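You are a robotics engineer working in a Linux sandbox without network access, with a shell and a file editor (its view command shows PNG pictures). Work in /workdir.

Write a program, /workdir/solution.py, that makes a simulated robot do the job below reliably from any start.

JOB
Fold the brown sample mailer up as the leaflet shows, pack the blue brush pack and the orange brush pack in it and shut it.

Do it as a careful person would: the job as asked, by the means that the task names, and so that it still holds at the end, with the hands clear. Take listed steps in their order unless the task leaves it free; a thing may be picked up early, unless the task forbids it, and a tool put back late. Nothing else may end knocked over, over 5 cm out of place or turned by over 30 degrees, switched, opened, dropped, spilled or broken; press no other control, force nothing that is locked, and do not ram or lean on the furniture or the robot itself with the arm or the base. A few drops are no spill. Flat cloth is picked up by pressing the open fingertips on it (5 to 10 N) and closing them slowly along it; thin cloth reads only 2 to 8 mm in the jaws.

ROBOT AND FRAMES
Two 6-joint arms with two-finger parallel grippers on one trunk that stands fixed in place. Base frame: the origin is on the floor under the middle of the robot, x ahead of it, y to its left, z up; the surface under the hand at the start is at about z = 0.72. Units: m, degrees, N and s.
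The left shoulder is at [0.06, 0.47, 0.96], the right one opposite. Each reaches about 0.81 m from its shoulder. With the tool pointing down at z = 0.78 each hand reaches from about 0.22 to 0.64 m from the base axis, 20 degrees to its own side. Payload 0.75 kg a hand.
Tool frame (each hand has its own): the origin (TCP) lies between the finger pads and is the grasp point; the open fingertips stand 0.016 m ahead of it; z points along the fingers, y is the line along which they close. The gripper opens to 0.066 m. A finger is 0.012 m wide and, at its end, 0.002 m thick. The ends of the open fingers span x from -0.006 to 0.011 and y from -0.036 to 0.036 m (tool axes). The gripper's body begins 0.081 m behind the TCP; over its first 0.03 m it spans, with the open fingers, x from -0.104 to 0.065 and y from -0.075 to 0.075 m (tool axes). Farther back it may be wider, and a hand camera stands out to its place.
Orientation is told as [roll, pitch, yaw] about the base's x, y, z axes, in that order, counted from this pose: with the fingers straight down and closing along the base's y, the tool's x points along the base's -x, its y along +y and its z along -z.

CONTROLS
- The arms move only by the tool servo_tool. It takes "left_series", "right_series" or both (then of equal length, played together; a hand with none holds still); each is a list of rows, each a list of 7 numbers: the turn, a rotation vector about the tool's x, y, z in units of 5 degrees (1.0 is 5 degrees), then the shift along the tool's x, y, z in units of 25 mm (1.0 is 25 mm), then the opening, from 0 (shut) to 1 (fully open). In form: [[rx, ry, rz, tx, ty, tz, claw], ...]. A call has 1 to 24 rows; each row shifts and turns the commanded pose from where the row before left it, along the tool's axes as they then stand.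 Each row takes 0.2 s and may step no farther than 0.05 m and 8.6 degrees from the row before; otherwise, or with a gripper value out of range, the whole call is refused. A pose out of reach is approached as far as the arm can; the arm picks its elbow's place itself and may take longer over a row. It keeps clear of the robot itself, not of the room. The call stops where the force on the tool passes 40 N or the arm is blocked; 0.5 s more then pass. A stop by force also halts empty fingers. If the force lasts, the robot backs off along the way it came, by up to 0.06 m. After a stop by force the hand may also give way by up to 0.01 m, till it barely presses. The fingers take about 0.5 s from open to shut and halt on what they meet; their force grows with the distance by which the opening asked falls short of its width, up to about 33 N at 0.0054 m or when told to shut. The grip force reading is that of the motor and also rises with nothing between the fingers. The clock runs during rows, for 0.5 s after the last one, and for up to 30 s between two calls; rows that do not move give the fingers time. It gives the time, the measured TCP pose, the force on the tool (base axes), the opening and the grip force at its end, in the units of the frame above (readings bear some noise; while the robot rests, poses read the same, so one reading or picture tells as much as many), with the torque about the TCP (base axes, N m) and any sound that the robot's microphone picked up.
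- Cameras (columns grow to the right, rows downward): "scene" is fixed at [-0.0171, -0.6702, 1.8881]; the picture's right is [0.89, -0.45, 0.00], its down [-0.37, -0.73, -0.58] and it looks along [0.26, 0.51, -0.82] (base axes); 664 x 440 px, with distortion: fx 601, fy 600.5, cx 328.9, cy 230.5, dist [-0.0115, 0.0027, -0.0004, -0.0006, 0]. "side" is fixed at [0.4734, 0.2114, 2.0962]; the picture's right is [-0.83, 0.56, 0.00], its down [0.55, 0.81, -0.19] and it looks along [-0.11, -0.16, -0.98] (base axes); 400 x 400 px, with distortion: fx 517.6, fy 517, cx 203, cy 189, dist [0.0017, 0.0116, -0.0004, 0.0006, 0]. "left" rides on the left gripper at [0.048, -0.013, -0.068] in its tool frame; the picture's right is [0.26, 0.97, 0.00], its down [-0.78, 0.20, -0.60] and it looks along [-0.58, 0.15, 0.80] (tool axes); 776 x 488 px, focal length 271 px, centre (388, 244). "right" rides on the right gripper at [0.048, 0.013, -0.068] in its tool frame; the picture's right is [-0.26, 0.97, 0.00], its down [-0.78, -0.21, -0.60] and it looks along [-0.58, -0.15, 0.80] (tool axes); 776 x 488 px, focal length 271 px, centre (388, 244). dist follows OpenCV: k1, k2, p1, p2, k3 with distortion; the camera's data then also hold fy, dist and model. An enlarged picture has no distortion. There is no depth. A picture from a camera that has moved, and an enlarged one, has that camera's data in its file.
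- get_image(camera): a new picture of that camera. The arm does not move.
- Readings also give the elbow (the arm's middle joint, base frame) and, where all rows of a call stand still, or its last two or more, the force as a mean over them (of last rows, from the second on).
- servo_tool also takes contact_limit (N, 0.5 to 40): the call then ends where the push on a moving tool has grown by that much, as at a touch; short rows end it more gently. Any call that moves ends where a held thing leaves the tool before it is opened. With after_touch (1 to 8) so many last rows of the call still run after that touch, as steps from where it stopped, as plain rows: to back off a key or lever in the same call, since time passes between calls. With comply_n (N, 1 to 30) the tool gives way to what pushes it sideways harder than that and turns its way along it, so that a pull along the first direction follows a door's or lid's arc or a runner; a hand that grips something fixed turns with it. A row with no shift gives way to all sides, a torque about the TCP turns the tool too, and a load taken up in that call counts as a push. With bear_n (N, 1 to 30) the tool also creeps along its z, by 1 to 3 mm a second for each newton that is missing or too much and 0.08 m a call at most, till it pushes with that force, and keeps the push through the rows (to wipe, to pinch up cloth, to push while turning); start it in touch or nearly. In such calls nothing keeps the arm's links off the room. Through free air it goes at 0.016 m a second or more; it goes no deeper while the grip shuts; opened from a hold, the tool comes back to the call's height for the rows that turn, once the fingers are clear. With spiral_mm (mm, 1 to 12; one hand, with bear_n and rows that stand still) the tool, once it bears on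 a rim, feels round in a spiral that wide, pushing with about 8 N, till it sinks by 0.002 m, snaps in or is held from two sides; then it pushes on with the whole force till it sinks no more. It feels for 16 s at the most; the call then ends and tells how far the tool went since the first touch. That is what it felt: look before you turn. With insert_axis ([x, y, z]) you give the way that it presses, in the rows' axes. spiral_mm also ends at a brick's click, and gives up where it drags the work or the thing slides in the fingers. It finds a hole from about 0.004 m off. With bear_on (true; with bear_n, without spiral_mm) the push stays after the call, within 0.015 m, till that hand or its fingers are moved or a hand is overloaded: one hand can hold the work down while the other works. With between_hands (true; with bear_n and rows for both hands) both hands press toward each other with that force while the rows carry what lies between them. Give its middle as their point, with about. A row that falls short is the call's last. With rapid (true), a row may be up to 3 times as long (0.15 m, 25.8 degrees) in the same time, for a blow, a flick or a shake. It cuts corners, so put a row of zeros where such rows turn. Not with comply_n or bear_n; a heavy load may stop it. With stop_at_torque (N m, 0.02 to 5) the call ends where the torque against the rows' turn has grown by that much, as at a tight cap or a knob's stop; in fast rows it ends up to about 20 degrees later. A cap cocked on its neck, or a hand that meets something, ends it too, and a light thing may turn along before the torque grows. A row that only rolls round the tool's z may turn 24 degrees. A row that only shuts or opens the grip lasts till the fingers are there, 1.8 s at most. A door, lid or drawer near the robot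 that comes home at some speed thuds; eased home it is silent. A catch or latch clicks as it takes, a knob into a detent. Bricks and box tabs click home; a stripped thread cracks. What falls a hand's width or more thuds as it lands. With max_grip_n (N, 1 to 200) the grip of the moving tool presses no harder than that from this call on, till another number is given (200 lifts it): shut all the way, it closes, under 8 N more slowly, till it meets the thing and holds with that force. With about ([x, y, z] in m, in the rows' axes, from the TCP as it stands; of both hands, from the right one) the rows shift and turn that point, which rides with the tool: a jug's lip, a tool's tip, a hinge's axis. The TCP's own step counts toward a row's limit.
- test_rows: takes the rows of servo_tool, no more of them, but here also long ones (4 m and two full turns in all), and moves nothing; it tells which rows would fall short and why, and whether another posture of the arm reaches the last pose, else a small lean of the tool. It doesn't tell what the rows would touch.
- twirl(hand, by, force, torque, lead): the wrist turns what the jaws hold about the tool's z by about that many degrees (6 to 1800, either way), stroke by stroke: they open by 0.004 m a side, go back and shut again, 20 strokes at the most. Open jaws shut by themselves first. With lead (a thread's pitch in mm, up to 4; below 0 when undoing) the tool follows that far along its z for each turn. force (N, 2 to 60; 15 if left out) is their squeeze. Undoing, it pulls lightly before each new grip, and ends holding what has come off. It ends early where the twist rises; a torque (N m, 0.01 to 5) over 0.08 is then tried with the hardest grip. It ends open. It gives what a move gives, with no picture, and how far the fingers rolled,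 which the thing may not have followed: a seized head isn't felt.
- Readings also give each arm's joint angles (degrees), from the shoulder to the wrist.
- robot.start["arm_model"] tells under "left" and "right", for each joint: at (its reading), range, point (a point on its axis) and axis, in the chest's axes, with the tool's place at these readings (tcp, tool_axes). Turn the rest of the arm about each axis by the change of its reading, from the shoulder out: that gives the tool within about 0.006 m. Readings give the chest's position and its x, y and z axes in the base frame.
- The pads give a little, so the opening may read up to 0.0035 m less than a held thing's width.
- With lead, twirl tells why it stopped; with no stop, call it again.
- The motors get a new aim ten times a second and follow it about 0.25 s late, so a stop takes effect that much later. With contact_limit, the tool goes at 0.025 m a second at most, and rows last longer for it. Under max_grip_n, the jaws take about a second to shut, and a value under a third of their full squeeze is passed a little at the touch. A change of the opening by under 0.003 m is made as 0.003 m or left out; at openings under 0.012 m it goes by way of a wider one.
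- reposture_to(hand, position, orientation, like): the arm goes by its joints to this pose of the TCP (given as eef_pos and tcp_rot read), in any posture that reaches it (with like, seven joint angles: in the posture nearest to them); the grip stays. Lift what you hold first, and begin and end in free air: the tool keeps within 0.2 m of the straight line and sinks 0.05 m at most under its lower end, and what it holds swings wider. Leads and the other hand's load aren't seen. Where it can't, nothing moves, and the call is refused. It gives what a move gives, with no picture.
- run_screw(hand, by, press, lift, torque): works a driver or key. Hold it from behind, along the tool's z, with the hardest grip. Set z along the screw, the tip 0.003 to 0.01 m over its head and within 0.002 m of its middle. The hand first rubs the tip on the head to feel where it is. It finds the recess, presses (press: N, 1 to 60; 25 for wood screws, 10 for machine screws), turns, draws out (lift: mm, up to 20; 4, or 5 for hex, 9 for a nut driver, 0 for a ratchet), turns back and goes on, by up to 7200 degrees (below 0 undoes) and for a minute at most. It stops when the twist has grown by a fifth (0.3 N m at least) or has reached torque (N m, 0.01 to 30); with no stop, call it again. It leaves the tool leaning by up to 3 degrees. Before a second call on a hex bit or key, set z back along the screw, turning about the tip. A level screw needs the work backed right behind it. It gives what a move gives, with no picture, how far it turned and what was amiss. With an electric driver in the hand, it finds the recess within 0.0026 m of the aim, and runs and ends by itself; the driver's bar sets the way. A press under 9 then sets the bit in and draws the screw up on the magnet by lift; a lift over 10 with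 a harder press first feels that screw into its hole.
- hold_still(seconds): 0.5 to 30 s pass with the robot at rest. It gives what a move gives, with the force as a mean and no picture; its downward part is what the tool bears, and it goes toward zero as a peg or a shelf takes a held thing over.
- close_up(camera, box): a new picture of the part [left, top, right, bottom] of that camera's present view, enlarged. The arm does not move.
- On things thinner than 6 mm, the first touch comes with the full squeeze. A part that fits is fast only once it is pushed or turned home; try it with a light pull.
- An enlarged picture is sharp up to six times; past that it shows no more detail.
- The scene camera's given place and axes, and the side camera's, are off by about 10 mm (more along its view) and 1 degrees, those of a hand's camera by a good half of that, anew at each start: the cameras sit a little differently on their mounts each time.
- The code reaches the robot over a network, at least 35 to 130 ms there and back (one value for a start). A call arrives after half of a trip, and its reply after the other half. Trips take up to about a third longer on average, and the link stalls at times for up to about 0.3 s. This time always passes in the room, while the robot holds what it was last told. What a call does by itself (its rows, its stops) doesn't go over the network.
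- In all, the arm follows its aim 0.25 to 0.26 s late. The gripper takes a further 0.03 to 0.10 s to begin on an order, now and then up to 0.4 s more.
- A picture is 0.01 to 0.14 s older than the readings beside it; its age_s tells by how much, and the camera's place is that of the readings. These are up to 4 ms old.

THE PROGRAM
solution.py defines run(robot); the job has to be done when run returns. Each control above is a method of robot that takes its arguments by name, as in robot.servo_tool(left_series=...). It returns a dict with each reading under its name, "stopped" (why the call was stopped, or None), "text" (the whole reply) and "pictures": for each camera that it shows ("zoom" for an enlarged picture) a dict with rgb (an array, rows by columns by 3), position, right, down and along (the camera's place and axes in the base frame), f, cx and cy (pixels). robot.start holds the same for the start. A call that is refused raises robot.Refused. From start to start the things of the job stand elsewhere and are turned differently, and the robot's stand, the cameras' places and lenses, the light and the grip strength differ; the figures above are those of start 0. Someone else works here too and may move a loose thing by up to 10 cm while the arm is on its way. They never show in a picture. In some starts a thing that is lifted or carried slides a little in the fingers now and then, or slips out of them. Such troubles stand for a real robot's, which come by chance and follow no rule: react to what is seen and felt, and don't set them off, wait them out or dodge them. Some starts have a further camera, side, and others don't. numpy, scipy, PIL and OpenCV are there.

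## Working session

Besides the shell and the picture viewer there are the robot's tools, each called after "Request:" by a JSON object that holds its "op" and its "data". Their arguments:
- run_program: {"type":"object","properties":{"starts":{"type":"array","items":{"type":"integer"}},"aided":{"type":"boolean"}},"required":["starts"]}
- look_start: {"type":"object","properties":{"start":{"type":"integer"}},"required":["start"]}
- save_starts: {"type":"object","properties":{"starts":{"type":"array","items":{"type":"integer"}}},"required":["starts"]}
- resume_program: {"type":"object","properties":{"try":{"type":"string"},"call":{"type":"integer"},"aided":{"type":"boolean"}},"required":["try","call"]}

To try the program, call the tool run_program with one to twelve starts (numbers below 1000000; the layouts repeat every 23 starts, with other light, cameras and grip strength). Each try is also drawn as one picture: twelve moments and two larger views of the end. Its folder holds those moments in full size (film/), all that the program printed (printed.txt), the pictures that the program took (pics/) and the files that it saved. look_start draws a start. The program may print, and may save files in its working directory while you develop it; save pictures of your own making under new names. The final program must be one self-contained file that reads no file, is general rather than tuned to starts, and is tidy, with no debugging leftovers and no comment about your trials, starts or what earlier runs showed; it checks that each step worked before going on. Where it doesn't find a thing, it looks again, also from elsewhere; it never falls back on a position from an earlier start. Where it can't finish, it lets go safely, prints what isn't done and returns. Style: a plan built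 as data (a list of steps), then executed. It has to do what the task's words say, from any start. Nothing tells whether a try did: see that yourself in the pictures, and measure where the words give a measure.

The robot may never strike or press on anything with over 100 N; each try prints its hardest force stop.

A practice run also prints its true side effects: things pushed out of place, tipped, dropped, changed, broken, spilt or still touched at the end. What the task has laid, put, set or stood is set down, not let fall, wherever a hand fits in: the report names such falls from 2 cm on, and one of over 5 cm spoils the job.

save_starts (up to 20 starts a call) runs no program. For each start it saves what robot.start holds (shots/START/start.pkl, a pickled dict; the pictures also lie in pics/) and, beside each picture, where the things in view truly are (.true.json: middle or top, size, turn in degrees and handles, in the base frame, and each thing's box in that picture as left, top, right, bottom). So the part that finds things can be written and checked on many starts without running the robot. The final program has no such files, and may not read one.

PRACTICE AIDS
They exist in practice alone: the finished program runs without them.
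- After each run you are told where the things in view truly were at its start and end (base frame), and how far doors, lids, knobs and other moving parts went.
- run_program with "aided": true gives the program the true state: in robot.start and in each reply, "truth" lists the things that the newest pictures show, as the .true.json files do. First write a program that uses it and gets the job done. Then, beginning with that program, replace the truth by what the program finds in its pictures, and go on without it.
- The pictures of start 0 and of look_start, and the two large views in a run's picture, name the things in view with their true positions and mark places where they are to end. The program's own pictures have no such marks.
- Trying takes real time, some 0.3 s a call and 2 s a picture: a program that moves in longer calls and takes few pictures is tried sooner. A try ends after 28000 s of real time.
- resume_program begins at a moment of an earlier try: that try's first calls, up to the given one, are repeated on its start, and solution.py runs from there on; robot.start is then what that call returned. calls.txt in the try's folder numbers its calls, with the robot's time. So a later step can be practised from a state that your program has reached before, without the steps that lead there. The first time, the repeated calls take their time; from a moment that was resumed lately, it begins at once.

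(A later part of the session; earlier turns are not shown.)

```bash
cd /workdir/dev; cat steps.py rem.py go.py
```

```text
HOME={'left':np.array([5,-15,105.]),'right':np.array([30,-5,95.])}
def radial(h,p): return unit([p[0]-0.06,p[1]-0.47*SIDE[h],0])
def home(b,*hands):
    for h in hands: travel(b,h,np.r_[HOME[h],b.arm[h].qg[3:]])
BODY=np.array([(x,y,-70) for x in (-30,30) for y in (-76,76)]+[(-104,y,-85) for y in (-24,24)]+[(66,y,-72) for y in (-27,27)]+[(x,y,-130) for x in (-35,35) for y in (-40,40)])/1000
def approach(b,rise=90,back=0,flip=False,**goals):
    up={h:(w[0]-w[1][:,2]*back/1000+UPWARD*rise/1000,w[1],w[2]) for h,w in goals.items()}
    for h,w in up.items(): travel(b,h,b.arm[h].joints(*w[:2],flip),w[2])
    b.move(step=0.02,free=True,**{h:[(w[0]-w[1][:,2]*back/1000,w[1],w[2])]*(back>0)+[w] for h,w in goals.items()})
def leave(b,*hands,rise=90,back=0):
    for h in hands: b.arm[h].bear=np.zeros(3)
    b.move(step=0.02,**{h:[b.here(h,back=back)]*(back>0)+[b.here(h,(0,0,rise),back)] for h in hands})
def outline(angles,below=0.035):
    Rs,ts=panel_frames(angles); P=np.einsum('nij,nj->ni',Rs[S_PANEL],S_POINT)+ts[S_PANEL]
    return P[(S_HINGE<0)&(P[:,2]<below),:2]
def pose_of(b): return np.array([*b.c[:2],rv(b.M)[2]])
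def set_pose(b,pose): b.c=np.array([*pose[:2],TABLE]); b.M=ex([0,0,pose[2]])
def tray_gap(b,P):
    q=(P-b.tray[:2])@ex([0,0,b.tray[2]])[:2,:2]
    return np.linalg.norm(np.maximum(abs(q)-[0.085,0.095],0),axis=1).min()
def find_place(b,P,best,scale,front=0.1,suits=lambda pose:True):
    """the clear place for an outline that is nearest to the best one, and a way there"""
    start=pose_of(b); floor=np.array(PANELS['floor'][3])/1000; gap=min(0.015,tray_gap(b,placed(P,start))-0.002)
    grid=np.stack(np.meshgrid(np.arange(0.29,0.47,0.005),np.arange(-0.04,0.36,0.01),np.arange(-40,21,2)),-1).reshape(-1,3)
    for goal in grid[np.argsort((((grid-best)/scale)**2).sum(1))]*[1,1,np.pi/180]:
        Q=placed(P,goal)
        if min(Q[:,0].min(),goal[0]-front*np.cos(goal[2]))>0.178 and Q[:,0].max()<b.span[1]+0.003 and placed(floor,goal)[:,0].min()>b.span[0]-0.015 and tray_gap(b,Q)>0.016 and tray_gap(b,placed(P*0.5,goal))>0 and suits(goal): break
    else: raise Short('no place for the mailer')
    for y in np.arange(goal[1],0.4,0.01):
        via=np.array([goal[0],y,goal[2]])
        if all(tray_gap(b,placed(P,start+(via-start)*u))>gap for u in np.linspace(0,1,15)): break
    return [p+(q-p)*u for p,q in ((start,via),(via,goal)) for u in np.arange(1,7)/6 if np.abs(q-p).max()>1e-3]
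def carry(b,h,way):
    p,R=b.arm[h].goal; p,R=(p-b.c)@b.M,b.M.T@R; turns=[ex([0,0,w[2]]) for w in way]
    b.norec=True
    if way: b.move(step=0.015,ang=3,**{h:[(np.array([*w[:2],TABLE])+M@p,M@R,0) for w,M in zip(way,turns)]}); set_pose(b,way[-1])
    b.norec=False; b.note('carried to %s'%(pose_of(b)*[1,1,57.3]).round(3),h)
def note_room(b):
    x=placed(outline({}),pose_of(b))[:,0]; b.span=x.min(),x.max()+0.008; b.leaflet=x.max()+0.015,b.c[1]
def survey(b):
    b.ang=dict.fromkeys(HINGES,0); b.tray=np.array([0.45,-0.18,0])
    for h in HANDS: b.swing(h,np.r_[HOME[h],0,90,45]); b.jaws(h,66)
    if OFFLINE: b.look(); t=b.T['black sample tray']; b.tray=np.array([*t['centre'][:2],np.radians(t['yaw'])]); return note_room(b)
    view=scene_view(b); pose,match,share=locate(view,view.brown,OUTLINES,TABLE,(0.39,0.19),0.18,np.radians(np.arange(-60,61,3)),0.006)
    print('scene',pose*[1,1,57.3],match,share); set_pose(b,pose); note_room(b); b.places=[pose]
    for h in HANDS: gather(b,h,7); note_room(b); home(b,h); b.compare()
    b.tray=np.array([*(np.array(b.T['blue brush pack']['centre'])+b.T['orange brush pack']['centre'])[:2]/2,np.radians(b.T['blue brush pack']['yaw']-90)])
def recalibrate(b):
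    if OFFLINE: return home(b,*HANDS)
    b.places.append(pose_of(b)); home(b,'left')
    for h in HANDS[::-1]: gather(b,h,5); home(b,h); b.compare()
def hold(b,force,rise=90,**goals):
    approach(b,rise,**goals); b.settle(*goals,tol=0.002)
    b.move(step=0.003,**{h:[b.here(h,(0,0,-4))] for h in goals}); b.press(**{h:(0,0,-force) for h in goals})
def astride(b,hinge,out,r,a,w,z=0,most=8):
    """a station with one fingertip behind a hinge and the hand rolled away from the panel"""
    hinge,out=np.array([*hinge,0.]),np.array([*out,0.])
    return leaned(b,hinge+out*r+UPWARD*(2.7+2*sin(max(a,0))+z),UPWARD*cos(a)-out*sin(a),-out*cos(a)-UPWARD*sin(a),w,dict.fromkeys(('front','fearL','fearR'),0),most=most,scale=8)
def unbite(b,h):
    a=b.arm[h]; a.goal=a.pose; a.qg=a.q.copy(); a.bear=np.zeros(3); a.claw=max(0,a.width-2)
    b.move(**{h:[b.here(h,(0,0,2)),b.here(h,(0,0,5)),b.here(h,(0,0,9),0,min(66,a.claw+9)),b.here(h,(0,0,14),8,66),b.here(h,(0,0,18),22,66)]}); b.note('let go',h)
def lever(b,h,hinge,out,length,top=48,most=8):
    """stand one fingertip behind a flat panel's hinge, squeeze its free edge with the other and roll the hand"""
    r=-2.5; wide=length+4-r; lean=-np.degrees(2.5/wide); at=lambda *v:astride(b,hinge,out,r,*v,most=most)
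    way,flip=steer(b,h,[at(lean,wide,5),at(lean,wide,-0.5)]+[at(a,length-r-1) for a in np.linspace(0,top,5)[1:]],rigid=True)
    approach(b,rise=60,flip=flip,**{h:way[0]}); b.settle(h); b.move(step=0.002,**{h:way[1:2]})
    b.press(tries=1,**{h:(0,0,-20)}); b.note('pressed',h); b.jaws(h,0,18); b.note('bite',h)
    b.move(step=0.004,ang=2,kw={'resume':False},**{h:[(p,R,0) for p,R,_ in way[2:]]}); b.note('rolled',h); b.wait(2); unbite(b,h)
def crimp(b,h,hinge,out,length,route,top=40,most=8):
    """close the jaws astride a lifted panel till it stands pinched between them"""
    a=b.arm[h]; r=-2; rolls=np.linspace(0,top,5); wide=min(66,length*cos(b.ang['front'])+10)
    way,flip=steer(b,h,[astride(b,hinge,out,r,0,wide,z,most) for z in (35,5)]+[astride(b,hinge,out,r,t,wide,0,most) for t in rolls]+carried(b,astride(b,hinge,out,r,0,0,0,most),route[2::3])+carried(b,astride(b,hinge,out,r,42,0,0,most),route[-1:]),rigid=True)
    approach(b,rise=40,flip=flip,**{h:way[0]}); b.move(free=True,**{h:way[1:2]}); b.settle(h); b.move(step=0.002,**{h:way[2:3]}); b.press(tries=1,**{h:(0,0,-8)}); b.note('pressed',h)
    def opened(w,width): p,R,_=w; return p-R[:,1]*np.sign(R[:,1]@b.M@[*out,0])*(wide-width)/2000,R,width
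    for w in way[2:7]:
        while True:
            was=a.width; b.move(step=0.004,ang=3,kw={'resume':False,'max_grip_n':25},**{h:[opened(w,max(0,was-9))]}); b.note('crimp',h)
            if a.width<6: b.jaws(h,0,30); b.move(**{h:[opened(way[2],0)]}); return True
            if a.width>was-3: break
    b.wait(2); unbite(b,h); return False
def nudge(b,h,far):
    """push the flat blank away from the robot by its thumb notch"""
    at=lambda X,z:leaned(b,np.array([X,0,z]),np.array([sin(24),0,cos(24)]),np.array([0,1.,0]),0,{},most=8)
    way,flip=steer(b,h,[at(-115,8),at(-115,1),at(-109+far,1)],rigid=True)
    approach(b,rise=60,flip=flip,**{h:way[0]}); b.settle(h,tol=0.002); b.move(step=0.003,**{h:way[1:2]}); b.press(tries=1,**{h:(0,0,-3)}); b.note('down',h)
    b.move(step=0.004,**{h:[b.here(h,(6+far,0,0))]}); b.note('nudged',h); b.move(**{h:[b.here(h,(-3,0,4))]}); leave(b,h,rise=60); b.c=b.c+b.M[:,0]*far/1000; look(b,h,views=1)
def front_wall(b):
    h='left'; Y=-42 if pose_of(b)[2]>0 else 42; notch=(-51.5,0),(-1,0)
    for attempt in range(3):
        lack=max(0.181-(p[:,None]+BODY@R.transpose(0,2,1))[...,0].min(1).max() for p,R,*_ in (astride(b,*notch,-2.5,-2.5,60),astride(b,(-51.5,Y),(-1,0),-2,0,66)))
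        if lack>0: nudge(b,h,min(1000*lack+4,18))
    b.span=b.span[0],max(b.span[1],placed(outline({}),pose_of(b))[:,0].max()); route=lambda:find_place(b,outline({'front':85}),(0.335,0.18,-2),(0.02,0.03,4),0.145)
    for attempt in range(6):
        if b.ang['front']<14: lever(b,h,*notch,53.5,most=16)
        elif crimp(b,h,(-51.5,Y),(-1,0),62.4,route(),most=8): break
        leave(b,h,rise=50); look(b,h,'front',views=1)
    else: raise Short('front wall')
    b.note('pinched',h,az=90,el=10); b.arm[h].bear=np.array([0,0,-1.])
    carry(b,h,route()); b.arm[h].bear=np.array([0,0,-6.])
    b.c=b.c+b.M[:,0]*(b.finger(h,(1,0,0))[0]+50.2)/1000
    way,_=steer(b,h,[astride(b,(-51.5,Y),(-1,0),*v) for v in ((-2,0,3),(-2,0,50),(-4,0,56,6),(-19,0,66,6),(-19,0,66),(-19,0,40),(-19,10,26),(-19,26,21),(-19,44,11))],holding=True)
    b.move(**{h:way[:2]}); b.arm[h].bear=np.zeros(3); b.move(step=0.006,**{h:way[2:5]}); b.press(tries=1,**{h:(0,0,-10)})
    b.move(step=0.006,ang=3,kw={'max_grip_n':28},**{h:way[5:]}); b.note('over',h,az=90,el=10); b.wait(4)
    b.move(**{h:way[:4:-1]}); b.arm[h].bear=np.zeros(3); b.note('off',h)
    leave(b,h,rise=110); look(b,h,'front'); assert b.ang['front']>65
def back_wall(b):
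    name='back'; e=1; ear='bearL'; h='left'; out=(e,0,0); under=(0,0,-1)
    hold(b,12,right=b.tip((20,-203,9),(0.2,-0.55,0.8),(0,1,0)))
    lever(b,h,(80,90),(0,1),48,44); leave(b,h,rise=100)
    fork=lambda a,d,z,up,w=66,th=0:b.on(ear,{name:th,ear:a},(e*97,90+d,z),(e*sin(15),cos(15)*cos(up),cos(15)*sin(up)),out,w,under)
    look(b,h,ear,views=1); approach(b,flip=True,**{h:fork(15,68,-9,28)}); b.settle(h); b.note('before',h)
    b.move(step=0.006,**{h:[fork(18,36,-6,26),fork(32,34,-3,14),fork(46,30,-1.5,0),fork(46,16,-1.5,0),fork(46,16,-1.5,0,14)]})
    b.jaws(h,0,28); b.note('ear gripped',h)
    b.arm[h].bear=np.array([0,0,-2.])
    roll=lambda th:b.on(ear,{name:th,ear:np.interp(th,[0,45,85],[46,33,0])},(e*97,106,0),(e*sin(15),cos(15),0),out)
    b.move(**{h:[roll(th) for th in np.linspace(0,104,15)[1:]]}); b.note('roll',h)
    b.wait(2); b.move(**{h:[roll(th) for th in (90,80,70,60)]}); b.arm[h].bear=np.zeros(3); b.jaws(h,40); b.note('rest',h)
    b.look()
    deep=lambda th,y=81,w=0:b.on(name,{name:th},(e*105,y,0),(e*sin(25),cos(25),0),out,w)
    th=b.ang[name]; b.move(**{h:[deep(th,110,40),deep(th,81,40)]}); b.jaws(h,0); b.note('wall gripped',h); b.arm[h].bear=np.array([0,0,-2.])
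    b.move(**{h:[deep(t) for t in np.linspace(th,120,9)[1:]]}); b.note('roll',h,az=90,el=30)
    def push(th,r,u):
        lag=u*(th-112); n=np.array([-e*sin(lag),0,-cos(lag)]); rad=np.array([e*cos(lag),0,-sin(lag)])
        return b.on(name,{name:th},(e*(51.5+r),81,-1.35),rad*sin(25+5*u)+np.array([0,cos(25),0])+n*0.15*u,rad,3+u*47,under)
    b.move(step=0.003,**{h:[push(122,53,0.5),push(124,52,1)]}); b.note('open',h,az=90,el=5)
    b.move(step=0.004,**{h:[push(130,49,1),push(136,47,1),push(141,46,1)]}); b.note('push',h)
    b.press(**{h:b.M@[-4,0,-11]}); b.note('pressed',h,az=90,el=5); b.wait(4); b.arm[h].bear=np.zeros(3)
    back=lambda th:b.on(name,{name:th},(e*98,81,-1.35),(e*sin(25),cos(25),-0.1),out,50,under)
    b.arm[h].claw=55; b.move(**{h:[w[:2]+(55,) for w in (push(126,46,1),back(112),back(100),back(88),back(75))]}); b.note('off',h)
    leave(b,h,back=80); leave(b,'right'); b.note('done',h,az=200); home(b,'right'); look(b,h,'back','lid','front'); assert b.ang['back']>70
def front_grip(b,h,angle,width,most=44):
    """a station for holding the front wall near its end"""
    s=SIDE[h]; leans=[(t,m) for t in range(4,most+1,8) for m in (s,-s)]; P=point('front',{'front':angle},(-95.5,s*56,0)); a=max(angle,84)
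    ws=[b.tip(P,(-cos(t)*cos(a),s*sin(t),cos(t)*sin(a)),(0,m,0),width) for t,m in leans]
    return np.array([w[0] for w in ws]),np.array([w[1] for w in ws]),width,{'front':0},(),np.array([((t-18)/10)**2+4*(m!=s) for t,m in leans])
def tipped(b,station):
    """what a station becomes when the mailer is tipped up about its back edge"""
    p,R=station[:2]; edge=b.c+b.M@[0.0515,0,0]; turn=ex(b.M[:,1]*np.radians(18))
    return edge+(p-edge)@turn.T,turn@R
def reaches(b,h,stations,pose,spare=4):
    """whether one of the stations' poses serves at all of them with the mailer at this place"""
    return max(np.min([room(b,h,*carried(b,st,[pose])[0][:2],flip)[1] for st in stations],axis=0).max() for flip in (False,True))>spare
def take_front(b,h,route=()):
    """hold the mailer by its front wall"""
    grip=front_grip(b,h,88,0); end=route[-1] if route else pose_of(b)
    way,flip=steer(b,h,[front_grip(b,h,b.ang['front'],30),grip]+carried(b,grip,route[2::3])+carried(b,tipped(b,grip),[end]),rigid=True)
    approach(b,rise=60,back=30,flip=flip,**{h:way[0]}); b.jaws(h,0); b.note('front gripped',h)
    b.arm[h].bear=np.array([0,0,-2.]); b.move(**{h:way[1:2]})
def bear_down(b,h,force=10): b.arm[h].bear=np.array([0,0,-force]); b.move(**{h:[b.here(h)]})
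def let_go(b,h): b.arm[h].bear=np.zeros(3); b.move(**{h:[b.here(h,width=30)]}); leave(b,h,back=40,rise=80); home(b,h)
def shift(b,h,best,scale):
    grips={g:[front_grip(b,g,74,30,36),front_grip(b,g,88,0,36)] for g in HANDS}
    route=find_place(b,outline(b.ang),best,scale,0.14,lambda pose:all(reaches(b,g,v+[tipped(b,v[1])],pose) for g,v in grips.items())); take_front(b,h,route); carry(b,h,route); bear_down(b,h); look(b,OTHER[h],'back','bear'+OTHER[h][0].upper(),views=1)
def to_place3(b): shift(b,'left',(0.345,0.12,0),(0.03,0.03,8))
def ear(b,h,name):
    s=SIDE[h]; e=1 if name=='back' else -1; panel=name[0]+'ear'+h[0].upper(); start=b.ang[panel]
    def at(a,gap=0,rise=0):
        A={name:np.interp(a,[0,60],[b.ang[name],88]),panel:a}
        return poke(b,point(panel,A,(e*74,s*129,-4.5-gap))+UPWARD*rise,A,[panel])
    way,flip=steer(b,h,[poke(b,np.array([e*80,s*158,48]),{},[panel]),at(start,12,4)]+[at(a) for a in np.linspace(start,144,9)]+[at(a) for a in (120,98,80)]+[at(80,14,4),poke(b,np.array([e*15,s*140,55]),{panel:80},[panel])])
    approach(b,rise=60,flip=flip,**{h:way[0]}); b.note('start',h)
    b.move(step=0.012,ang=6,**{h:way[1:11]}); b.note('ear in',h,az=90*s,el=50,half=0.17); b.wait(3)
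    b.move(step=0.02,ang=7,**{h:way[11:]}); leave(b,h,rise=55); b.note('ear done',h); look(b,h,panel,name)
def swap(b,h): let_go(b,OTHER[h]); look(b,h,'front',views=1); take_front(b,h); bear_down(b,h); look(b,OTHER[h],'back',views=1)
def side(b,h):
    s=SIDE[h]; X=6; n=h[0].upper(); chain=[k+n for k in ('outer','top','inner')]; g=OTHER[h]; flat=dict.fromkeys(chain,0)
    on=lambda r,*angles:point(chain[2],dict(zip(chain,angles)),(X,s*r,-1.35))
    def finger(which,P,up,w,most=32): return leaned(b,np.array(P,float),np.array([0,s*cos(up),sin(up)]),which*np.array([0,-s*sin(up),cos(up)]),w,flat,most=most)
    def pinch(T,d,low):
        A=np.array([X,s*94.5,low]); across=A-on(163+d,90,T/2,T/2)
        return leaned(b,A,unit(np.cross([s,0,0],across)),across,np.linalg.norm(across),{**flat,'fear'+n:0,'bear'+n:0},most=32)
    enter=[finger(-1,(-24,s*y,z),45,66,16) for y,z in ((241,13),(208,11))]
    rise=[finger(-1,on(r,*A),up,66) for r,A,up in ((172,(12,1,1),42),(168,(30,2,1),38),(170,(50,3,2),32),(174,(72,4,3),28),(180,(90,12,8),26))]
    again=[finger(-1,(X,s*y,z),up,w) for y,z,up,w in ((150,68,26,66),(215,54,30,66),(255,42,34,66),(252,31,36,32))]+[finger(1,(X,s*205,58),36,32)]+[finger(1,on(r,*A),up,w) for r,A,up,w in ((192,(48,3,2),32,36),(192,(70,6,4),27,42),(192,(88,12,8),22,46))]
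    roll=[pinch(*w) for w in ((45,30,52),(68,31,50),(90,32,44),(105,32,41),(120,32,40),(135,32,38),(150,32,36),(165,32,34),(178,32,32.3))]
    way,flip=steer(b,h,enter+rise+again+roll)
    p,R=b.arm[g].goal; edge=b.c+b.M@[0.0515,0,0]; turn=ex(b.M[:,1]*np.radians(18))
    b.arm[g].bear=np.zeros(3); b.move(**{g:[(edge+turn@(p-edge),turn@R,0)]})
    approach(b,rise=50,back=10,flip=flip,**{h:way[0]}); b.note('before',h)
    b.move(step=0.008,**{h:way[1:2]}); b.note('in',h)
    b.arm[g].bear=np.array([0,0,-10.]); b.move(**{g:[(p,R,0)]})
    for i,k in ((2,7),(7,12),(12,15),(15,16),(16,18),(18,20),(20,22)):
        if i==7: b.wait(2)
        b.move(step=0.016 if i==7 else 0.008,**{h:way[i:k]}); b.note('roll%d'%k,h,az=180,el=3,at=(0,s*80,60),half=0.16)
    p,R,w=way[-1]; deeper=lambda x,z,w:(p+b.M@[x,-s*(w-8)/2,z]/1000,R,w)
    b.move(step=0.005,**{h:[deeper(3,-6,22),deeper(7,-14,22)]}); b.note('deeper',h); b.move(step=0.005,**{h:[deeper(10,-20,17)]}); b.note('deep',h)
    b.shot('rolled',h); b.jaws(h,0,15); b.wait(1); b.note('pinched',h); b.jaws(h,0); b.wait(1); b.note('pinched hard',h); b.shot('hard',h); b.jaws(h,16); b.note('eased',h); b.jaws(h,26); leave(b,h,back=50,rise=50); b.note('side done',h,az=200); look(b,h,*chain)
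STEPS=[(survey,),(front_wall,),(back_wall,),(to_place3,),(ear,'right','back'),(ear,'right','front'),(swap,'right'),(ear,'left','back'),(ear,'left','front'),(side,'left'),(swap,'left'),(side,'right')]
class Counted:
    def __init__(s,r,n): s.__dict__.update(r=r,n=n)
    def __getattr__(s,k):
        v=getattr(s.r,k)
        if k in('start','Refused'): return v
        def f(**kw): s.n+=1; return v(**kw)
        return f
def run(robot):
    import base64,traceback,sys,time
    real=sys.stdout; sys.stdout=open('log.txt','w',buffering=1)
    try: run2(robot)
    finally: sys.stdout=real
def run2(robot):
    import base64,traceback,time
    t0=time.time()
    r=Counted(robot,0); b=Rig(r)
    if STATE:
        n,d,arms=pickle.loads(base64.b64decode(STATE)); r.n=n; b.__dict__.update(d)
        for h in HANDS: b.arm[h].__dict__.update(arms[h])
        b.take(robot.start)
    try:
        for i in range(FROM,min(TO,len(STEPS))):
            st=STEPS[i]; b.tag=i; print('==',i,st[0].__name__,*st[1:],b.last['clock'],r.n,'real %.0f'%(time.time()-t0)); st[0](b,*st[1:])
            pickle.dump((r.n,{k:v for k,v in b.__dict__.items() if k not in('r','arm','last')},{h:b.arm[h].__dict__ for h in HANDS}),open('st%d.pkl'%(i+1),'wb'))
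    except Exception as e:
        print(type(e).__name__,e,[(f.name,f.lineno) for f in traceback.extract_tb(e.__traceback__)][1:])
        if hasattr(b,'c'): b.note('fail',*HANDS)
    print('end',b.last['clock'],r.n,'real %.0f'%(time.time()-t0))
"""go.py start|rundir from to [shot-from] [extra files]: build solution.py for a remote test"""
import sys,base64,pickle,glob
w,a,z=sys.argv[1],int(sys.argv[2]),int(sys.argv[3]); shot=int(sys.argv[4]) if len(sys.argv)>4 else a; st=''; start=w
if a:
    d=glob.glob(f'/workdir/runs/{w}*')[0]; f=glob.glob(f'{d}/**/st{a}.pkl',recursive=True)[0]; raw=open(f,'rb').read(); st=base64.b64encode(raw).decode(); start=d.split('start')[-1]; print('resume',d,'call',pickle.loads(raw)[0])
src=''.join(open(f'/workdir/dev/{f}.py').read()+'\n' for f in ['lib0','kin','model','motion','plan','see','look','track','steps']+sys.argv[5:]+['rem'])
open('/workdir/solution.py','w').write(src+f'STATE={st!r}; FROM={a}; TO={z}; SHOT={shot}; START={int("".join(c for c in start if c.isdigit()))}\n')
```

```bash
cd /workdir/dev; cat see.py look.py track.py; ls ../runs/047_start12 | head -50
```

```text
from scipy.optimize import least_squares
from scipy.spatial import ConvexHull
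from scipy.linalg import block_diag
def block(xs,ys,zs): return np.array([(x,y,z) for x in xs for y in ys for z in zs],float)
def finger_parts(width):
    """convex parts of both fingers (mm, tool frame)"""
    tip=np.vstack([block((-1,10),(0,2),(16,)),block((-9,14),(0,10.6),(-4,)),block((-24,21),(2,27),(-40,))])
    root=np.vstack([block((-24,24),(2,26),(-34,)),block((-26,26),(2,33),(-46,-72))])
    return [(P+[0,width/2,0])*[1,s,1] for P in (tip,root) for s in (1,-1)]
def arm_parts(a,q=None):
    """convex parts of an arm (m, base frame)"""
    p,R,J=fk(a.h,(a.q if q is None else q)+a.cal[:6],True); y=-13*SIDE[a.h]
    hand=finger_parts(a.width if q is None else 66)+[block((-32,32),(-80,80),(-104,-68)),block((-108,0),(-30,30),(-150,-78)),block((20,72),(y-22,y+22),(-110,-64)),block((-45,45),(-48,48),(-240,-100))]
    cube=block(*[(-0.05,0.05)]*3)
    return [p+P@R.T/1000 for P in hand]+[np.vstack([J[i][0]+cube,J[k][0]+cube]) for i,k in ((1,2),(2,4))]
class View:
    """a picture, the place it was taken from, and its distance map to the outline of the brown board"""
    def __init__(s,pic,R,p):
        s.f,s.centre,s.R,s.p=pic['f'],np.array([pic['cx'],pic['cy']]),R,p; s.rgb=pic['rgb']; s.size=np.array(s.rgb.shape[1::-1])
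        s.log=np.log(cv2.GaussianBlur(s.rgb.astype(np.float32),(0,0),0.8)+5); s.blind=np.zeros(s.rgb.shape[:2],np.uint8)
    def pixels(s,P,pose=None):
        R,p=pose or (s.R,s.p); d=(P-p)@R
        return s.centre+s.f*d[...,:2]/np.maximum(d[...,2:],1e-3)
    def fill(s,mask,P,grow=0):
        """paint a convex body"""
        if ((P-s.p)@s.R[:,2]<0.006).any():
            P=(P[:,None,None]+(P[None]-P[:,None])[:,:,None]*np.linspace(0,0.5,12)[:,None]).reshape(-1,3); P=P[(P-s.p)@s.R[:,2]>0.006]
        if len(P)>2:
            hull=cv2.convexHull(np.round(s.pixels(P)*16).astype(np.int32)); cv2.fillConvexPoly(mask,hull,1,shift=4)
            if grow: cv2.polylines(mask,[hull],True,1,2*grow,shift=4)
    def at(s,image,uv,outside=0):
        return map_coordinates(image,[uv[...,1],uv[...,0]],order=1,cval=outside,output=np.float32)
    def free(s,P):
        uv=s.pixels(P); return (s.at(s.blind,uv,1)==0)&((P-s.p)@s.R[:,2]>0.02)&(uv>4).all(-1)&(uv<s.size-5).all(-1)
    def cast(s):
        """the colour cast, taken from the board on the table"""
        P=block(np.arange(0.2,0.62,0.004),np.arange(-0.15,0.5,0.004),[TABLE]); uv=s.pixels(P[s.free(P)]).astype(int); c=s.log[uv[:,1],uv[:,0]]
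        c=c[:,:1]-c[:,1:]; c=c[(c[:,1]>0.33)&(c[:,1]<0.8)]
        if len(c)<200: return None
        counts,bins=np.histogram(c[:,1],np.arange(0.33,0.8,0.02))
        return np.median(c[abs(c[:,1]-bins[counts.argmax()])<0.06],axis=0)-[0.19,0.45]
    def sort_colours(s,cast):
        green,s.warm=np.moveaxis(s.log[...,:1]-s.log[...,1:]-cast.astype(np.float32),-1,0)
        fits=np.minimum.reduce([s.warm-0.22,1.05-s.warm,0.16-abs(green-0.42*s.warm),s.log[...,0]-3.0])
        s.brown=cv2.morphologyEx((fits>0).astype(np.uint8),cv2.MORPH_OPEN,np.ones((3,3)))
        s.distance=distance_map(np.where(cv2.dilate(s.brown,np.ones((3,3)))>0,fits,-0.2))
def distance_map(level):
    """signed distance (px) from the border of the region where level is positive"""
    inside=cv2.morphologyEx((cv2.resize(level,None,fx=2,fy=2)>0).astype(np.uint8),cv2.MORPH_CLOSE,np.ones((5,5)))
    d=cv2.distanceTransform(1-inside,cv2.DIST_L2,5)-cv2.distanceTransform(inside,cv2.DIST_L2,5)
    return cv2.resize((d-0.5*np.sign(d))/2,None,fx=0.5,fy=0.5,interpolation=cv2.INTER_AREA).clip(-300,300)
def locate(view,mask,shapes,height,centre,reach,yaws,cell=0.004):
    """where flat shapes (mm) match a mask best: x, y, yaw, the share that matches and the share in view"""
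    half=int(max(np.abs(P).max() for P in shapes)*1.3/1000/cell)+5; n=half+int(reach/cell); u=np.arange(-n,n+1)*cell
    G=block(centre[0]+u,centre[1]+u,[height]).reshape(len(u),len(u),3); seen=view.free(G).astype(np.float32); vote=(view.at(mask,view.pixels(G))*2-1)*seen; best=(-np.inf,)
    for yaw in yaws:
        shape=np.zeros((2*half+1,)*2,np.uint8)
        for P in shapes: cv2.fillPoly(shape,[np.round((placed(P/1000,(0,0,yaw))[:,::-1]/cell+half)*16).astype(np.int32)],1,shift=4)
        template=(2.*shape-cv2.dilate(shape,np.ones((7,7)))).astype(np.float32); score=cv2.matchTemplate(vote,template,cv2.TM_CCORR)
        i,k=np.unravel_index(score.argmax(),score.shape)
        if score[i,k]>best[0]: best=score[i,k],np.array([*G[i+half,k+half,:2],yaw]),(seen[i:i+2*half+1,k:k+2*half+1]*abs(template)).sum(),abs(template).sum()
    return best[1],best[0]/max(best[2],1),best[2]/best[3]
def placed(P,pose): return P@ex([0,0,pose[2]])[:2,:2].T+pose[:2]
def turned(pose): return ex([0,0,pose[2]]),np.array([*pose[:2],TABLE])
OUTLINES=[np.array(PANELS[n][3],float) for n in NAMES]
def board_points(pose,angles,panels,P):
    """flat points of panels, in the base frame"""
    Rs,ts=panel_frames(angles); M,c=turned(pose)
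    return (np.einsum('nij,nj->ni',Rs[panels],P)+ts[panels])@M.T+c
SOLIDS=[np.array([(*p,z) for p in o[ConvexHull(o).vertices] for z in (-1.35,1.35)])/1000 for o in OUTLINES]
def silhouette(view,pose,angles):
    mask=np.zeros_like(view.blind); Rs,ts=panel_frames(angles); M,c=turned(pose)
    for P,R,t in zip(SOLIDS,Rs,ts): view.fill(mask,(P@R.T+t)@M.T+c)
    return mask
def rim(view,pose,angles):
    """the edge points (panel, flat point) that this view shows against something else than the mailer"""
    where=lambda P:board_points(pose,angles,S_PANEL,P); lift=np.array([0,0,THICK/2]); W=where(S_POINT); uv=view.pixels(W)
    along=view.pixels(where(S_POINT+S_DIR*0.001))-uv; normal=along[:,::-1]*[1,-1]/(np.linalg.norm(along,axis=1)[:,None]+1e-9)
    side=lambda P:np.sign(((view.pixels(where(P))-uv)*normal).sum(1))[:,None]
    normal=normal*side(S_POINT+S_OUT*0.001); P=S_POINT+lift*side(S_POINT+lift); uv=view.pixels(where(P)); mask=silhouette(view,pose,angles)
    keep=view.free(W)&(view.at(mask,uv+2.5*normal)<0.3)&(view.at(mask,uv+6*normal)<0.3)
    return S_PANEL[keep],P[keep]
def fit_camera(view,pose):
    """move a view's camera till the flat blank's outline fits; gives the fit's weight matrix, or None"""
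    found,match,share=locate(view,view.brown,OUTLINES,TABLE,pose[:2],0.08,pose[2]+np.radians(np.arange(-12,13,2)))
    if match<0.6 or share<0.15: return None
    (M,c),(M1,c1)=turned(pose),turned(found); view.R,view.p=M@M1.T@view.R,c+M@M1.T@(view.p-c1)
    for scale in (6,2,0.7):
        P=board_points(pose,{},*rim(view,pose,{})); pivot=P.mean(0) if len(P) else c
        moved=lambda x:(ex(x[:3])@view.R,pivot+ex(x[:3])@(view.p-pivot)+x[3:])
        fit=least_squares(lambda x:np.r_[view.at(view.distance,view.pixels(P,moved(x-1)),50),(x[:3]-1)/0.05,(x[3:]-1)/0.02],np.ones(6),loss='cauchy',f_scale=scale,x_scale=[.01]*3+[.002]*3,diff_step=1e-4,max_nfev=25)
        view.R,view.p=moved(fit.x-1)
    good=abs(fit.fun[:-6])<1.5; view.dbg='%d/%d %.2f'%(good.sum(),len(good),np.median(abs(fit.fun[:-6])))
    if good.sum()<60 or good.mean()<0.65: return None
    T=np.eye(6); T[3:,:3]=np.cross(np.eye(3),view.p-pivot).T
    spread=T@np.linalg.inv(fit.jac.T@fit.jac)@T.T+np.diag([0.001]*3+[0.0003]*3)**2
    return np.linalg.cholesky(np.linalg.inv(spread)).T

def snap(b,h):
    """a picture from a hand's camera"""
    a=b.arm[h]; reply=b.r.get_image(camera=h); b.upd(reply); view=View(reply['pictures'][h],*a.camera()); view.q=a.q.copy()
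    for P in arm_parts(a)[:4]: view.fill(view.blind,P,4 if a.shots else 14)
    for P in arm_parts(b.arm[OTHER[h]]): view.fill(view.blind,P,4)
    if a.cast is None: a.cast=view.cast()
    view.sort_colours(np.array([0.05,0.1]) if a.cast is None else a.cast); b.keep(view,h)
    return view
FINGER_EDGES=np.array([np.add(p,np.subtract(q,p)*u)+[0,33,0] for p,q in (((9.6,0.8,14),(13.5,11,-8)),((8,0,16),(0,0,16)),((-1.8,0,14),(-10.6,0,-8))) for u in np.linspace(0,1,5)])/1000
def solve_arms(b,fingers=()):
    """the joint and camera offsets of both arms, and the blank's places, that explain all shots"""
    def misfit(x):
        cals,places=dict(zip(HANDS,x[:24].reshape(2,12))),x[24:].reshape(-1,3); out=[((places-b.places)/[0.03,0.03,0.05]).ravel()]
        for h,cal in cals.items():
            R0,p0=ex(cal[6:9])@MOUNT[h][1],MOUNT[h][0]+cal[9:]; out.append(cal/np.repeat([1,3,0.008,0.007],3))
            for i,q,Rc,pc,weight in b.arm[h].shots:
                p,R=fk(h,q+cal[:6]); M,c=turned(places[i]); out.append(weight@np.r_[rv(M.T@R@R0@Rc.T),(p+R@p0-c)@M-pc])
            if h in fingers: view,distance=fingers[h]; out.append(view.at(distance,view.pixels(np.vstack([FINGER_EDGES,FINGER_EDGES*[1,-1,1]]),(R0,p0)))/2)
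        return np.concatenate(out)
    scale=np.r_[np.tile(np.repeat([1,1,0.01,0.003],3),2),np.tile([0.003,0.003,0.01],len(b.places))]; x0=np.r_[b.arm['left'].cal,b.arm['right'].cal,np.ravel(b.places)]
    x=x0+scale*(least_squares(lambda u:misfit(x0+scale*(u-1)),np.ones(len(x0)),loss='soft_l1',f_scale=1.5,diff_step=1e-3,max_nfev=20).x-1)
    for h,cal in zip(HANDS,x[:24].reshape(2,12)): a=b.arm[h]; a.cal=cal; a.goal=fk(h,a.qg+cal[:6])
    b.places=list(x[24:].reshape(-1,3)); set_pose(b,b.places[-1])
def add_shot(b,h,view):
    weight=fit_camera(view,pose_of(b)); a=b.arm[h]; print('   shot',h,getattr(view,'dbg',None),weight is not None)
    if weight is not None:
        T=np.kron(np.eye(2),b.M); a.shots.append((len(b.places)-1,view.q,b.M.T@view.R,(view.p-b.c)@b.M,weight@T)); solve_arms(b)
    return weight is not None
def finger_map(views):
    """distance map to the outline of the open fingers: what stays dark in all pictures"""
    light=np.max([v.log[...,1]-np.percentile(v.log[:150,:,1],60) for v in views],axis=0)
    return views[0],distance_map((-0.3-light).astype(np.float32))
def fkv(h,Q):
    """tool positions and axes, elbows and wrists for rows of joint angles"""
    sg=SIDE[h]; a=np.radians(Q); turn=lambda seq,*v:Rot.from_euler(seq,np.stack(v,1)).as_matrix()
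    elbow=[.06,.47*sg,.96]+turn('ZY',-sg*a[:,0],a[:,1])@[.06,0,.3]; F=turn('ZY',-sg*a[:,0],a[:,1]+a[:,2]); wrist=elbow+F[:,:,2]*FORE
    R=F@turn('ZYZ',-sg*a[:,3],a[:,4],-sg*a[:,5]); return wrist+R[:,:,2]*HAND,R,elbow,wrist
def arm_points(b,h,Q,width):
    p,R,elbow,wrist=fkv(h,Q+b.arm[h].cal[:6]); hand=np.vstack([block((4,),(-width/2,width/2),(16,)),hand_points(h,width)]); hand=hand[hand[:,2]>-230]
    links=elbow[:,None]+(wrist-elbow)[:,None]*np.linspace(0,1,6)[:,None]
    return np.concatenate([p[:,None]+hand@R.transpose(0,2,1)/1000,(links[:,:,None]+block(*[(-0.035,0.035)]*3)).reshape(len(Q),-1,3)],1)
def gaps(b,h,Q,width):
    """how far (mm) an arm at these joint angles keeps from everything around it"""
    P=arm_points(b,h,Q,width); x,y,z=np.moveaxis(P,-1,0); g=b.arm[OTHER[h]]; other=cKDTree(arm_points(b,g.h,g.qg[None],g.claw)[0])
    leaflet=np.maximum.reduce([b.leaflet[0]+0.25*(z-TABLE)-x,abs(y-b.leaflet[1])-0.28,z-1.08]); tray=np.maximum(np.hypot(x-b.tray[0],y-b.tray[1])-0.13,z-TABLE-0.022)
    room=np.minimum.reduce([np.maximum(x-0.16,z-0.835),leaflet,tray,np.maximum(0.53-y,z-0.83)]).min(1)*1000; apart=other.query(P[:,::3],distance_upper_bound=0.1)[0].min(1)*1000-25
    gap,through=clearance((P-b.c)@b.M*1000,b.ang,nearest=0)
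    return np.minimum.reduce([room,apart,gap-through])
def travel(b,h,q,width=None,want=22):
    """go by the joints, round whatever is in the way"""
    a=b.arm[h]; width=a.claw if width is None else width; q0=a.qg
    def raised(q):
        p,R=fkv(h,q[None]+a.cal[:6])[:2]; Q=np.vstack([ikv(h,p+shift,R,q[4]<0) for shift in ((0,0,0.07),(-0.03,0,0.15),(0,0.1*SIDE[h],0.1))])-a.cal[:6]
        return [[]]+[[v] for v in Q if (v>LOW).all() and (v<HIGH).all() and v[4]*q[4]>0 and abs(v[4])>12]+[[np.r_[q[0],min(q[1],-5),95,q[3:]]]]
    ways=[np.array([q0,*u,*v,q]) for u in raised(q0) for v in raised(q)]+[np.array([q0,np.r_[HOME[h],q0[3:]],np.r_[HOME[h],q[3:]],q])]
    length=lambda w:np.abs(np.diff(w,axis=0)*[2,2,2,1,1,1]).max(1).sum(); best=(-np.inf,None); ends=gaps(b,h,np.array([q0,q]),max(width,a.claw))
    for way in sorted(ways,key=length):
        Q=np.vstack([np.linspace(u,v,int(np.abs((v-u)*[3,3,3,1,1,0.7]).max()/7)+2) for u,v in zip(way,way[1:])]); tips=fkv(h,Q)[0]
        need=np.minimum(want,np.min([e-2+150*np.linalg.norm(tips-t,axis=1) for e,t in zip(ends,tips[[0,-1]])],axis=0)); spare=(gaps(b,h,Q,max(width,a.claw))-need).min()
        if spare>best[0]: best=spare,way
        if spare>=0: break
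    if best[0]<-5 or len(best[1])>2: print('   travel',h,len(best[1]),'%.0f'%best[0],ends.round())
    for v in best[1][1:]: b.swing(h,v)
    if abs(width-a.claw)>1: b.jaws(h,width)
def viewpoints(b,h,targets,distances,count=500):
    """joint angles from which the hand's camera sees a target above its fingers"""
    rng=np.random.default_rng(0); R=ATTITUDES[rng.integers(len(ATTITUDES),size=8*count)]; a=b.arm[h]
    p=np.array(targets)[rng.integers(len(targets),size=len(R))]-R@unit([-0.22,0,1])*rng.choice(distances,len(R))[:,None]-R@MOUNT[h][0]
    q,spare=room(b,h,p,R,a.flip); return q[(spare>8)&(abs(q[:,4])>20)][:count]
def gather(b,h,count):
    """take pictures of the flat blank in postures that differ as much as they can, and calibrate the arm from them"""
    a=b.arm[h]; Q=viewpoints(b,h,[b.c+b.M@(x,y*SIDE[h],0) for x,y in ((0,0.03),(0.04,0.1),(-0.03,0.1))],(0.17,0.21,0.26,0.32)); Q=Q[gaps(b,h,Q,66)>(30 if a.shots else 50)]
    p,R=fkv(h,Q)[:2]; apart=lambda q:np.linalg.norm((Q-q)*[3,3,3,1,1.5,0.8],axis=1); tried=[shot[1] for shot in a.shots]; want=len(tried)+count; views=[]
    for _ in range(count+4):
        worth=np.min([apart(q) for q in tried],axis=0)-0.25*apart(a.qg) if a.shots else 600*p[:,2]-300*R[:,2,2]-0.5*apart(a.qg)+sum(np.minimum(apart(q),60) for q in tried)
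        tried.append(Q[worth.argmax()]); travel(b,h,tried[-1],66,30); views.append(snap(b,h)); add_shot(b,h,views[-1])
        if len(a.shots)==want: return views
    raise Short('the %s camera does not find the flat mailer'%h)
def scene_view(b):
    reply=b.r.get_image(camera='scene'); b.upd(reply); pic=reply['pictures']['scene']; view=View(pic,np.stack([pic[k] for k in ('right','down','along')],1),np.array(pic['position']))
    for a in b.arm.values():
        for P in arm_parts(a): view.fill(view.blind,P,6)
    cast=view.cast(); view.sort_colours(np.array([0.05,0.1]) if cast is None else cast); b.keep(view,'scene')
    return view
def visible_edges(view,pose,angles):
    """the cut edges that this view shows against other parts of the mailer"""
    Rs,ts=panel_frames(angles); M,c=turned(pose); W=board_points(pose,angles,S_PANEL,S_POINT)
    return view.free(W)&(S_HINGE<0)&~hidden((W-c)@M,(view.p-c)@M,Rs,ts,S_PANEL,0.004)
def unpack(x): return x[:3]*[0.001,0.001,np.pi/180],dict(zip(HINGES,x[3:]))
def state_of(b): return np.r_[pose_of(b)*[1000,1000,180/np.pi],[b.ang[n] for n in HINGES]]
def blind_view(b,h,pic,R,p,q):
    view=View(pic,R,p); a=b.arm[h]; grow=max(1,round(4*view.f/271))
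    for P in arm_parts(a,q)[:4]+arm_parts(b.arm[OTHER[h]]): view.fill(view.blind,P,grow)
    return view
def best_view(b,h,wanted,known,used):
    """the joint angles from which a picture tells most about the mailer's place and the wanted hinges, and what is known then"""
    a=b.arm[h]; x=state_of(b); pose,angles=unpack(x); points=lambda x:board_points(*unpack(x),S_PANEL,S_POINT); W=points(x)
    moves=np.stack([points(x+d)-W for d in np.eye(len(x))*0.1],1)/0.1; ahead=board_points(pose,angles,S_PANEL,S_POINT+S_DIR*0.001)
    targets=[b.c+UPWARD*0.03]+[W[S_PANEL==NAMES.index(n)].mean(0) for n in wanted]
    Q=viewpoints(b,h,targets,(0.16,0.2,0.25,0.3),400); Q=Q[(gaps(b,h,Q,66)>28)&np.all([np.abs(Q-q).max(1)>18 for q in [np.full(6,999)]+used],axis=0)][:140]; care=np.array([1,1,2]+[0.3*(n in wanted) for n in HINGES])**2; options=[]
    small=dict(rgb=np.zeros((163,259,3),np.uint8),f=271/3,cx=388/3,cy=244/3)
    for q in Q:
        view=blind_view(b,h,small,*a.camera(q),q); uv=view.pixels(W); along=view.pixels(ahead)-uv; size=np.linalg.norm(along,axis=1)[:,None]+1e-9; normal=along[:,::-1]*[1,-1]/size
        mask=silhouette(view,pose,angles); outer=np.minimum(view.at(mask,uv+2.5*normal),view.at(mask,uv-2.5*normal))<0.3
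        weight=visible_edges(view,pose,angles)*np.where(outer,1,0.3)*np.sqrt(np.minimum(size[:,0]/0.4,1))
        turns=np.stack([np.cross(d,W-view.p)*0.003 for d in np.eye(3)]+[W*0+d*0.0007 for d in np.eye(3)],1)
        J=((view.pixels(W[:,None]+0.1*np.concatenate([moves,turns],1))-uv[:,None])*normal[:,None]).sum(-1)*10*weight[:,None]
        info=J.T@J+block_diag(known,np.eye(6)); spread=np.linalg.inv(info)[:-6,:-6]
        options.append((np.sqrt(care@np.diag(spread))+0.0012*np.abs((q-a.qg)*[2,2,2,1,1,1]).max(),q,spread))
    if not options: raise Short('the %s camera finds no viewpoint'%h)
    _,q,spread=min(options,key=lambda o:o[0])
    return q,np.linalg.inv(spread)
def look(b,h,*wanted,views=2):
    b.look()
    if OFFLINE and not globals().get('VIEWS'): return
    known=np.diag([1/10,1/10,1/5]+[1/20 if n in wanted else 1/4 for n in HINGES])**2
    used=[]
    for _ in range(views):
        q,known=best_view(b,h,wanted,known,used); used.append(q); travel(b,h,q,66); b.wanted=wanted
        if OFFLINE: print('   view',q.round(),np.sqrt(np.diag(np.linalg.inv(known)))[[0,1,2]+[3+HINGES.index(n) for n in wanted]].round(1))
        else: snap(b,h)
    b.look()
calls.txt
film
film.png
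k261.pkl
k263.pkl
log.txt
pics
printed.txt
solution.py
st10.pkl
v33_rolled_left.pkl
v33_rolled_left.png
v34_hard_left.pkl
v34_hard_left.png
```

```bash
cd /workdir/runs/047_start12; cat log.txt; cat printed.txt | head -30; ls pics film
```

```text
  ! taken
  ! taken
== 9 side left 491.4 230 real 0
   steer 61 False [20, 18, 23, 42, 61, 53, 33, 67, 55, 44, 33, 34, 41, 47, 35, 17, 24, 17, 11, 5, 12, 10, 18, 17] (45,90,-0) (52,90,-0) (64,90,-0) (56,90,-0) (58,90,-0) (59,90,-0) (29,106,4) (17,157,2)
before l[-23 218  36] F[-2  0  1] w66 front=86 |m [4 0] 1 t18 
in l[-23 186  34] F[0 3 2] w66  |m [5 0] 1 t18 
roll7 l[  7  72 118] F[-1  1 -1] w66 fearL=90 bearL=90 outerL=90 topL=4 innerL=3 |m [ 3 -6] -0 t0 
roll12 l[ 11 215  47] F[ 3  1 -1] w32 fearL=83 bearL=80 outerL=47 topL=1 innerL=1 |m [ 2 -5] -0 t0 
roll15 l[ 5 96 77] F[-2  1  2] w45 fearL=90 bearL=90 outerL=90 topL=4 innerL=3 |m [ 1 -5] -0 t0 
roll16 l[ 7 83 73] F[-1  3 -2] w48 topL=21 innerL=12 |m [ 2 -5] -0 t0 
roll18 l[ 9 74 63] F[0 2 1] w48 bearL=94 topL=58 innerL=16 |m [ 2 -6] -0 t0 
roll20 l[ 8 76 49] F[-2  1  4] w38 bearL=92 outerL=88 topL=72 innerL=44 |m [ 2 -5] -0 t0 
  ! stopped in row 9 (left hand): the held thing left the tool; the commanded pose is now the measured one
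roll22 l[ 7 79 40] F[-1  2  4] w24 bearL=89 topL=64 innerL=87 |m [ 1 -5] -0 t0 
deeper l[13 79 21] F[-2  1  6] w22 back=76 outerL=89 topL=56 innerL=108 |m [ 1 -6] -0 t0 
deep l[17 79 19] F[-5  1 10] w18 innerL=112 |m [ 4 -7] -1 t0 
pinched l[18 82 17] F[-5  4 12] w9 back=76 bearL=90 outerL=90 topL=57 innerL=122 |m [ 5 -8] -1 t1 
pinched hard l[19 83 17] F[-5  4 10] w8  |m [ 5 -8] -1 t1 
eased l[18 81 17] F[-1  0  0] w16 back=78 topL=52 innerL=119 |m [ 3 -6] -0 t1 
side done l[ -5  84 109] F[ 0  1 -3] w27 fearL=83 bearL=80 outerL=52 topL=37 innerL=72 outerR=2 |m [-3  0] 2 t2 
   travel left 3 4 [26. 36.]
end 558.9 263 real 175
film:
00_0s.png
01_21s.png
02_49s.png
03_82s.png
04_106s.png
05_131s.png
06_167s.png
07_215s.png
08_270s.png
09_363s.png
10_461s.png
11_559s.png

pics:
274_left.json
274_left.png
294_left.json
294_left.png
299_left.json
299_left.png
307_left.json
307_left.png
309_left.json
309_left.png
```

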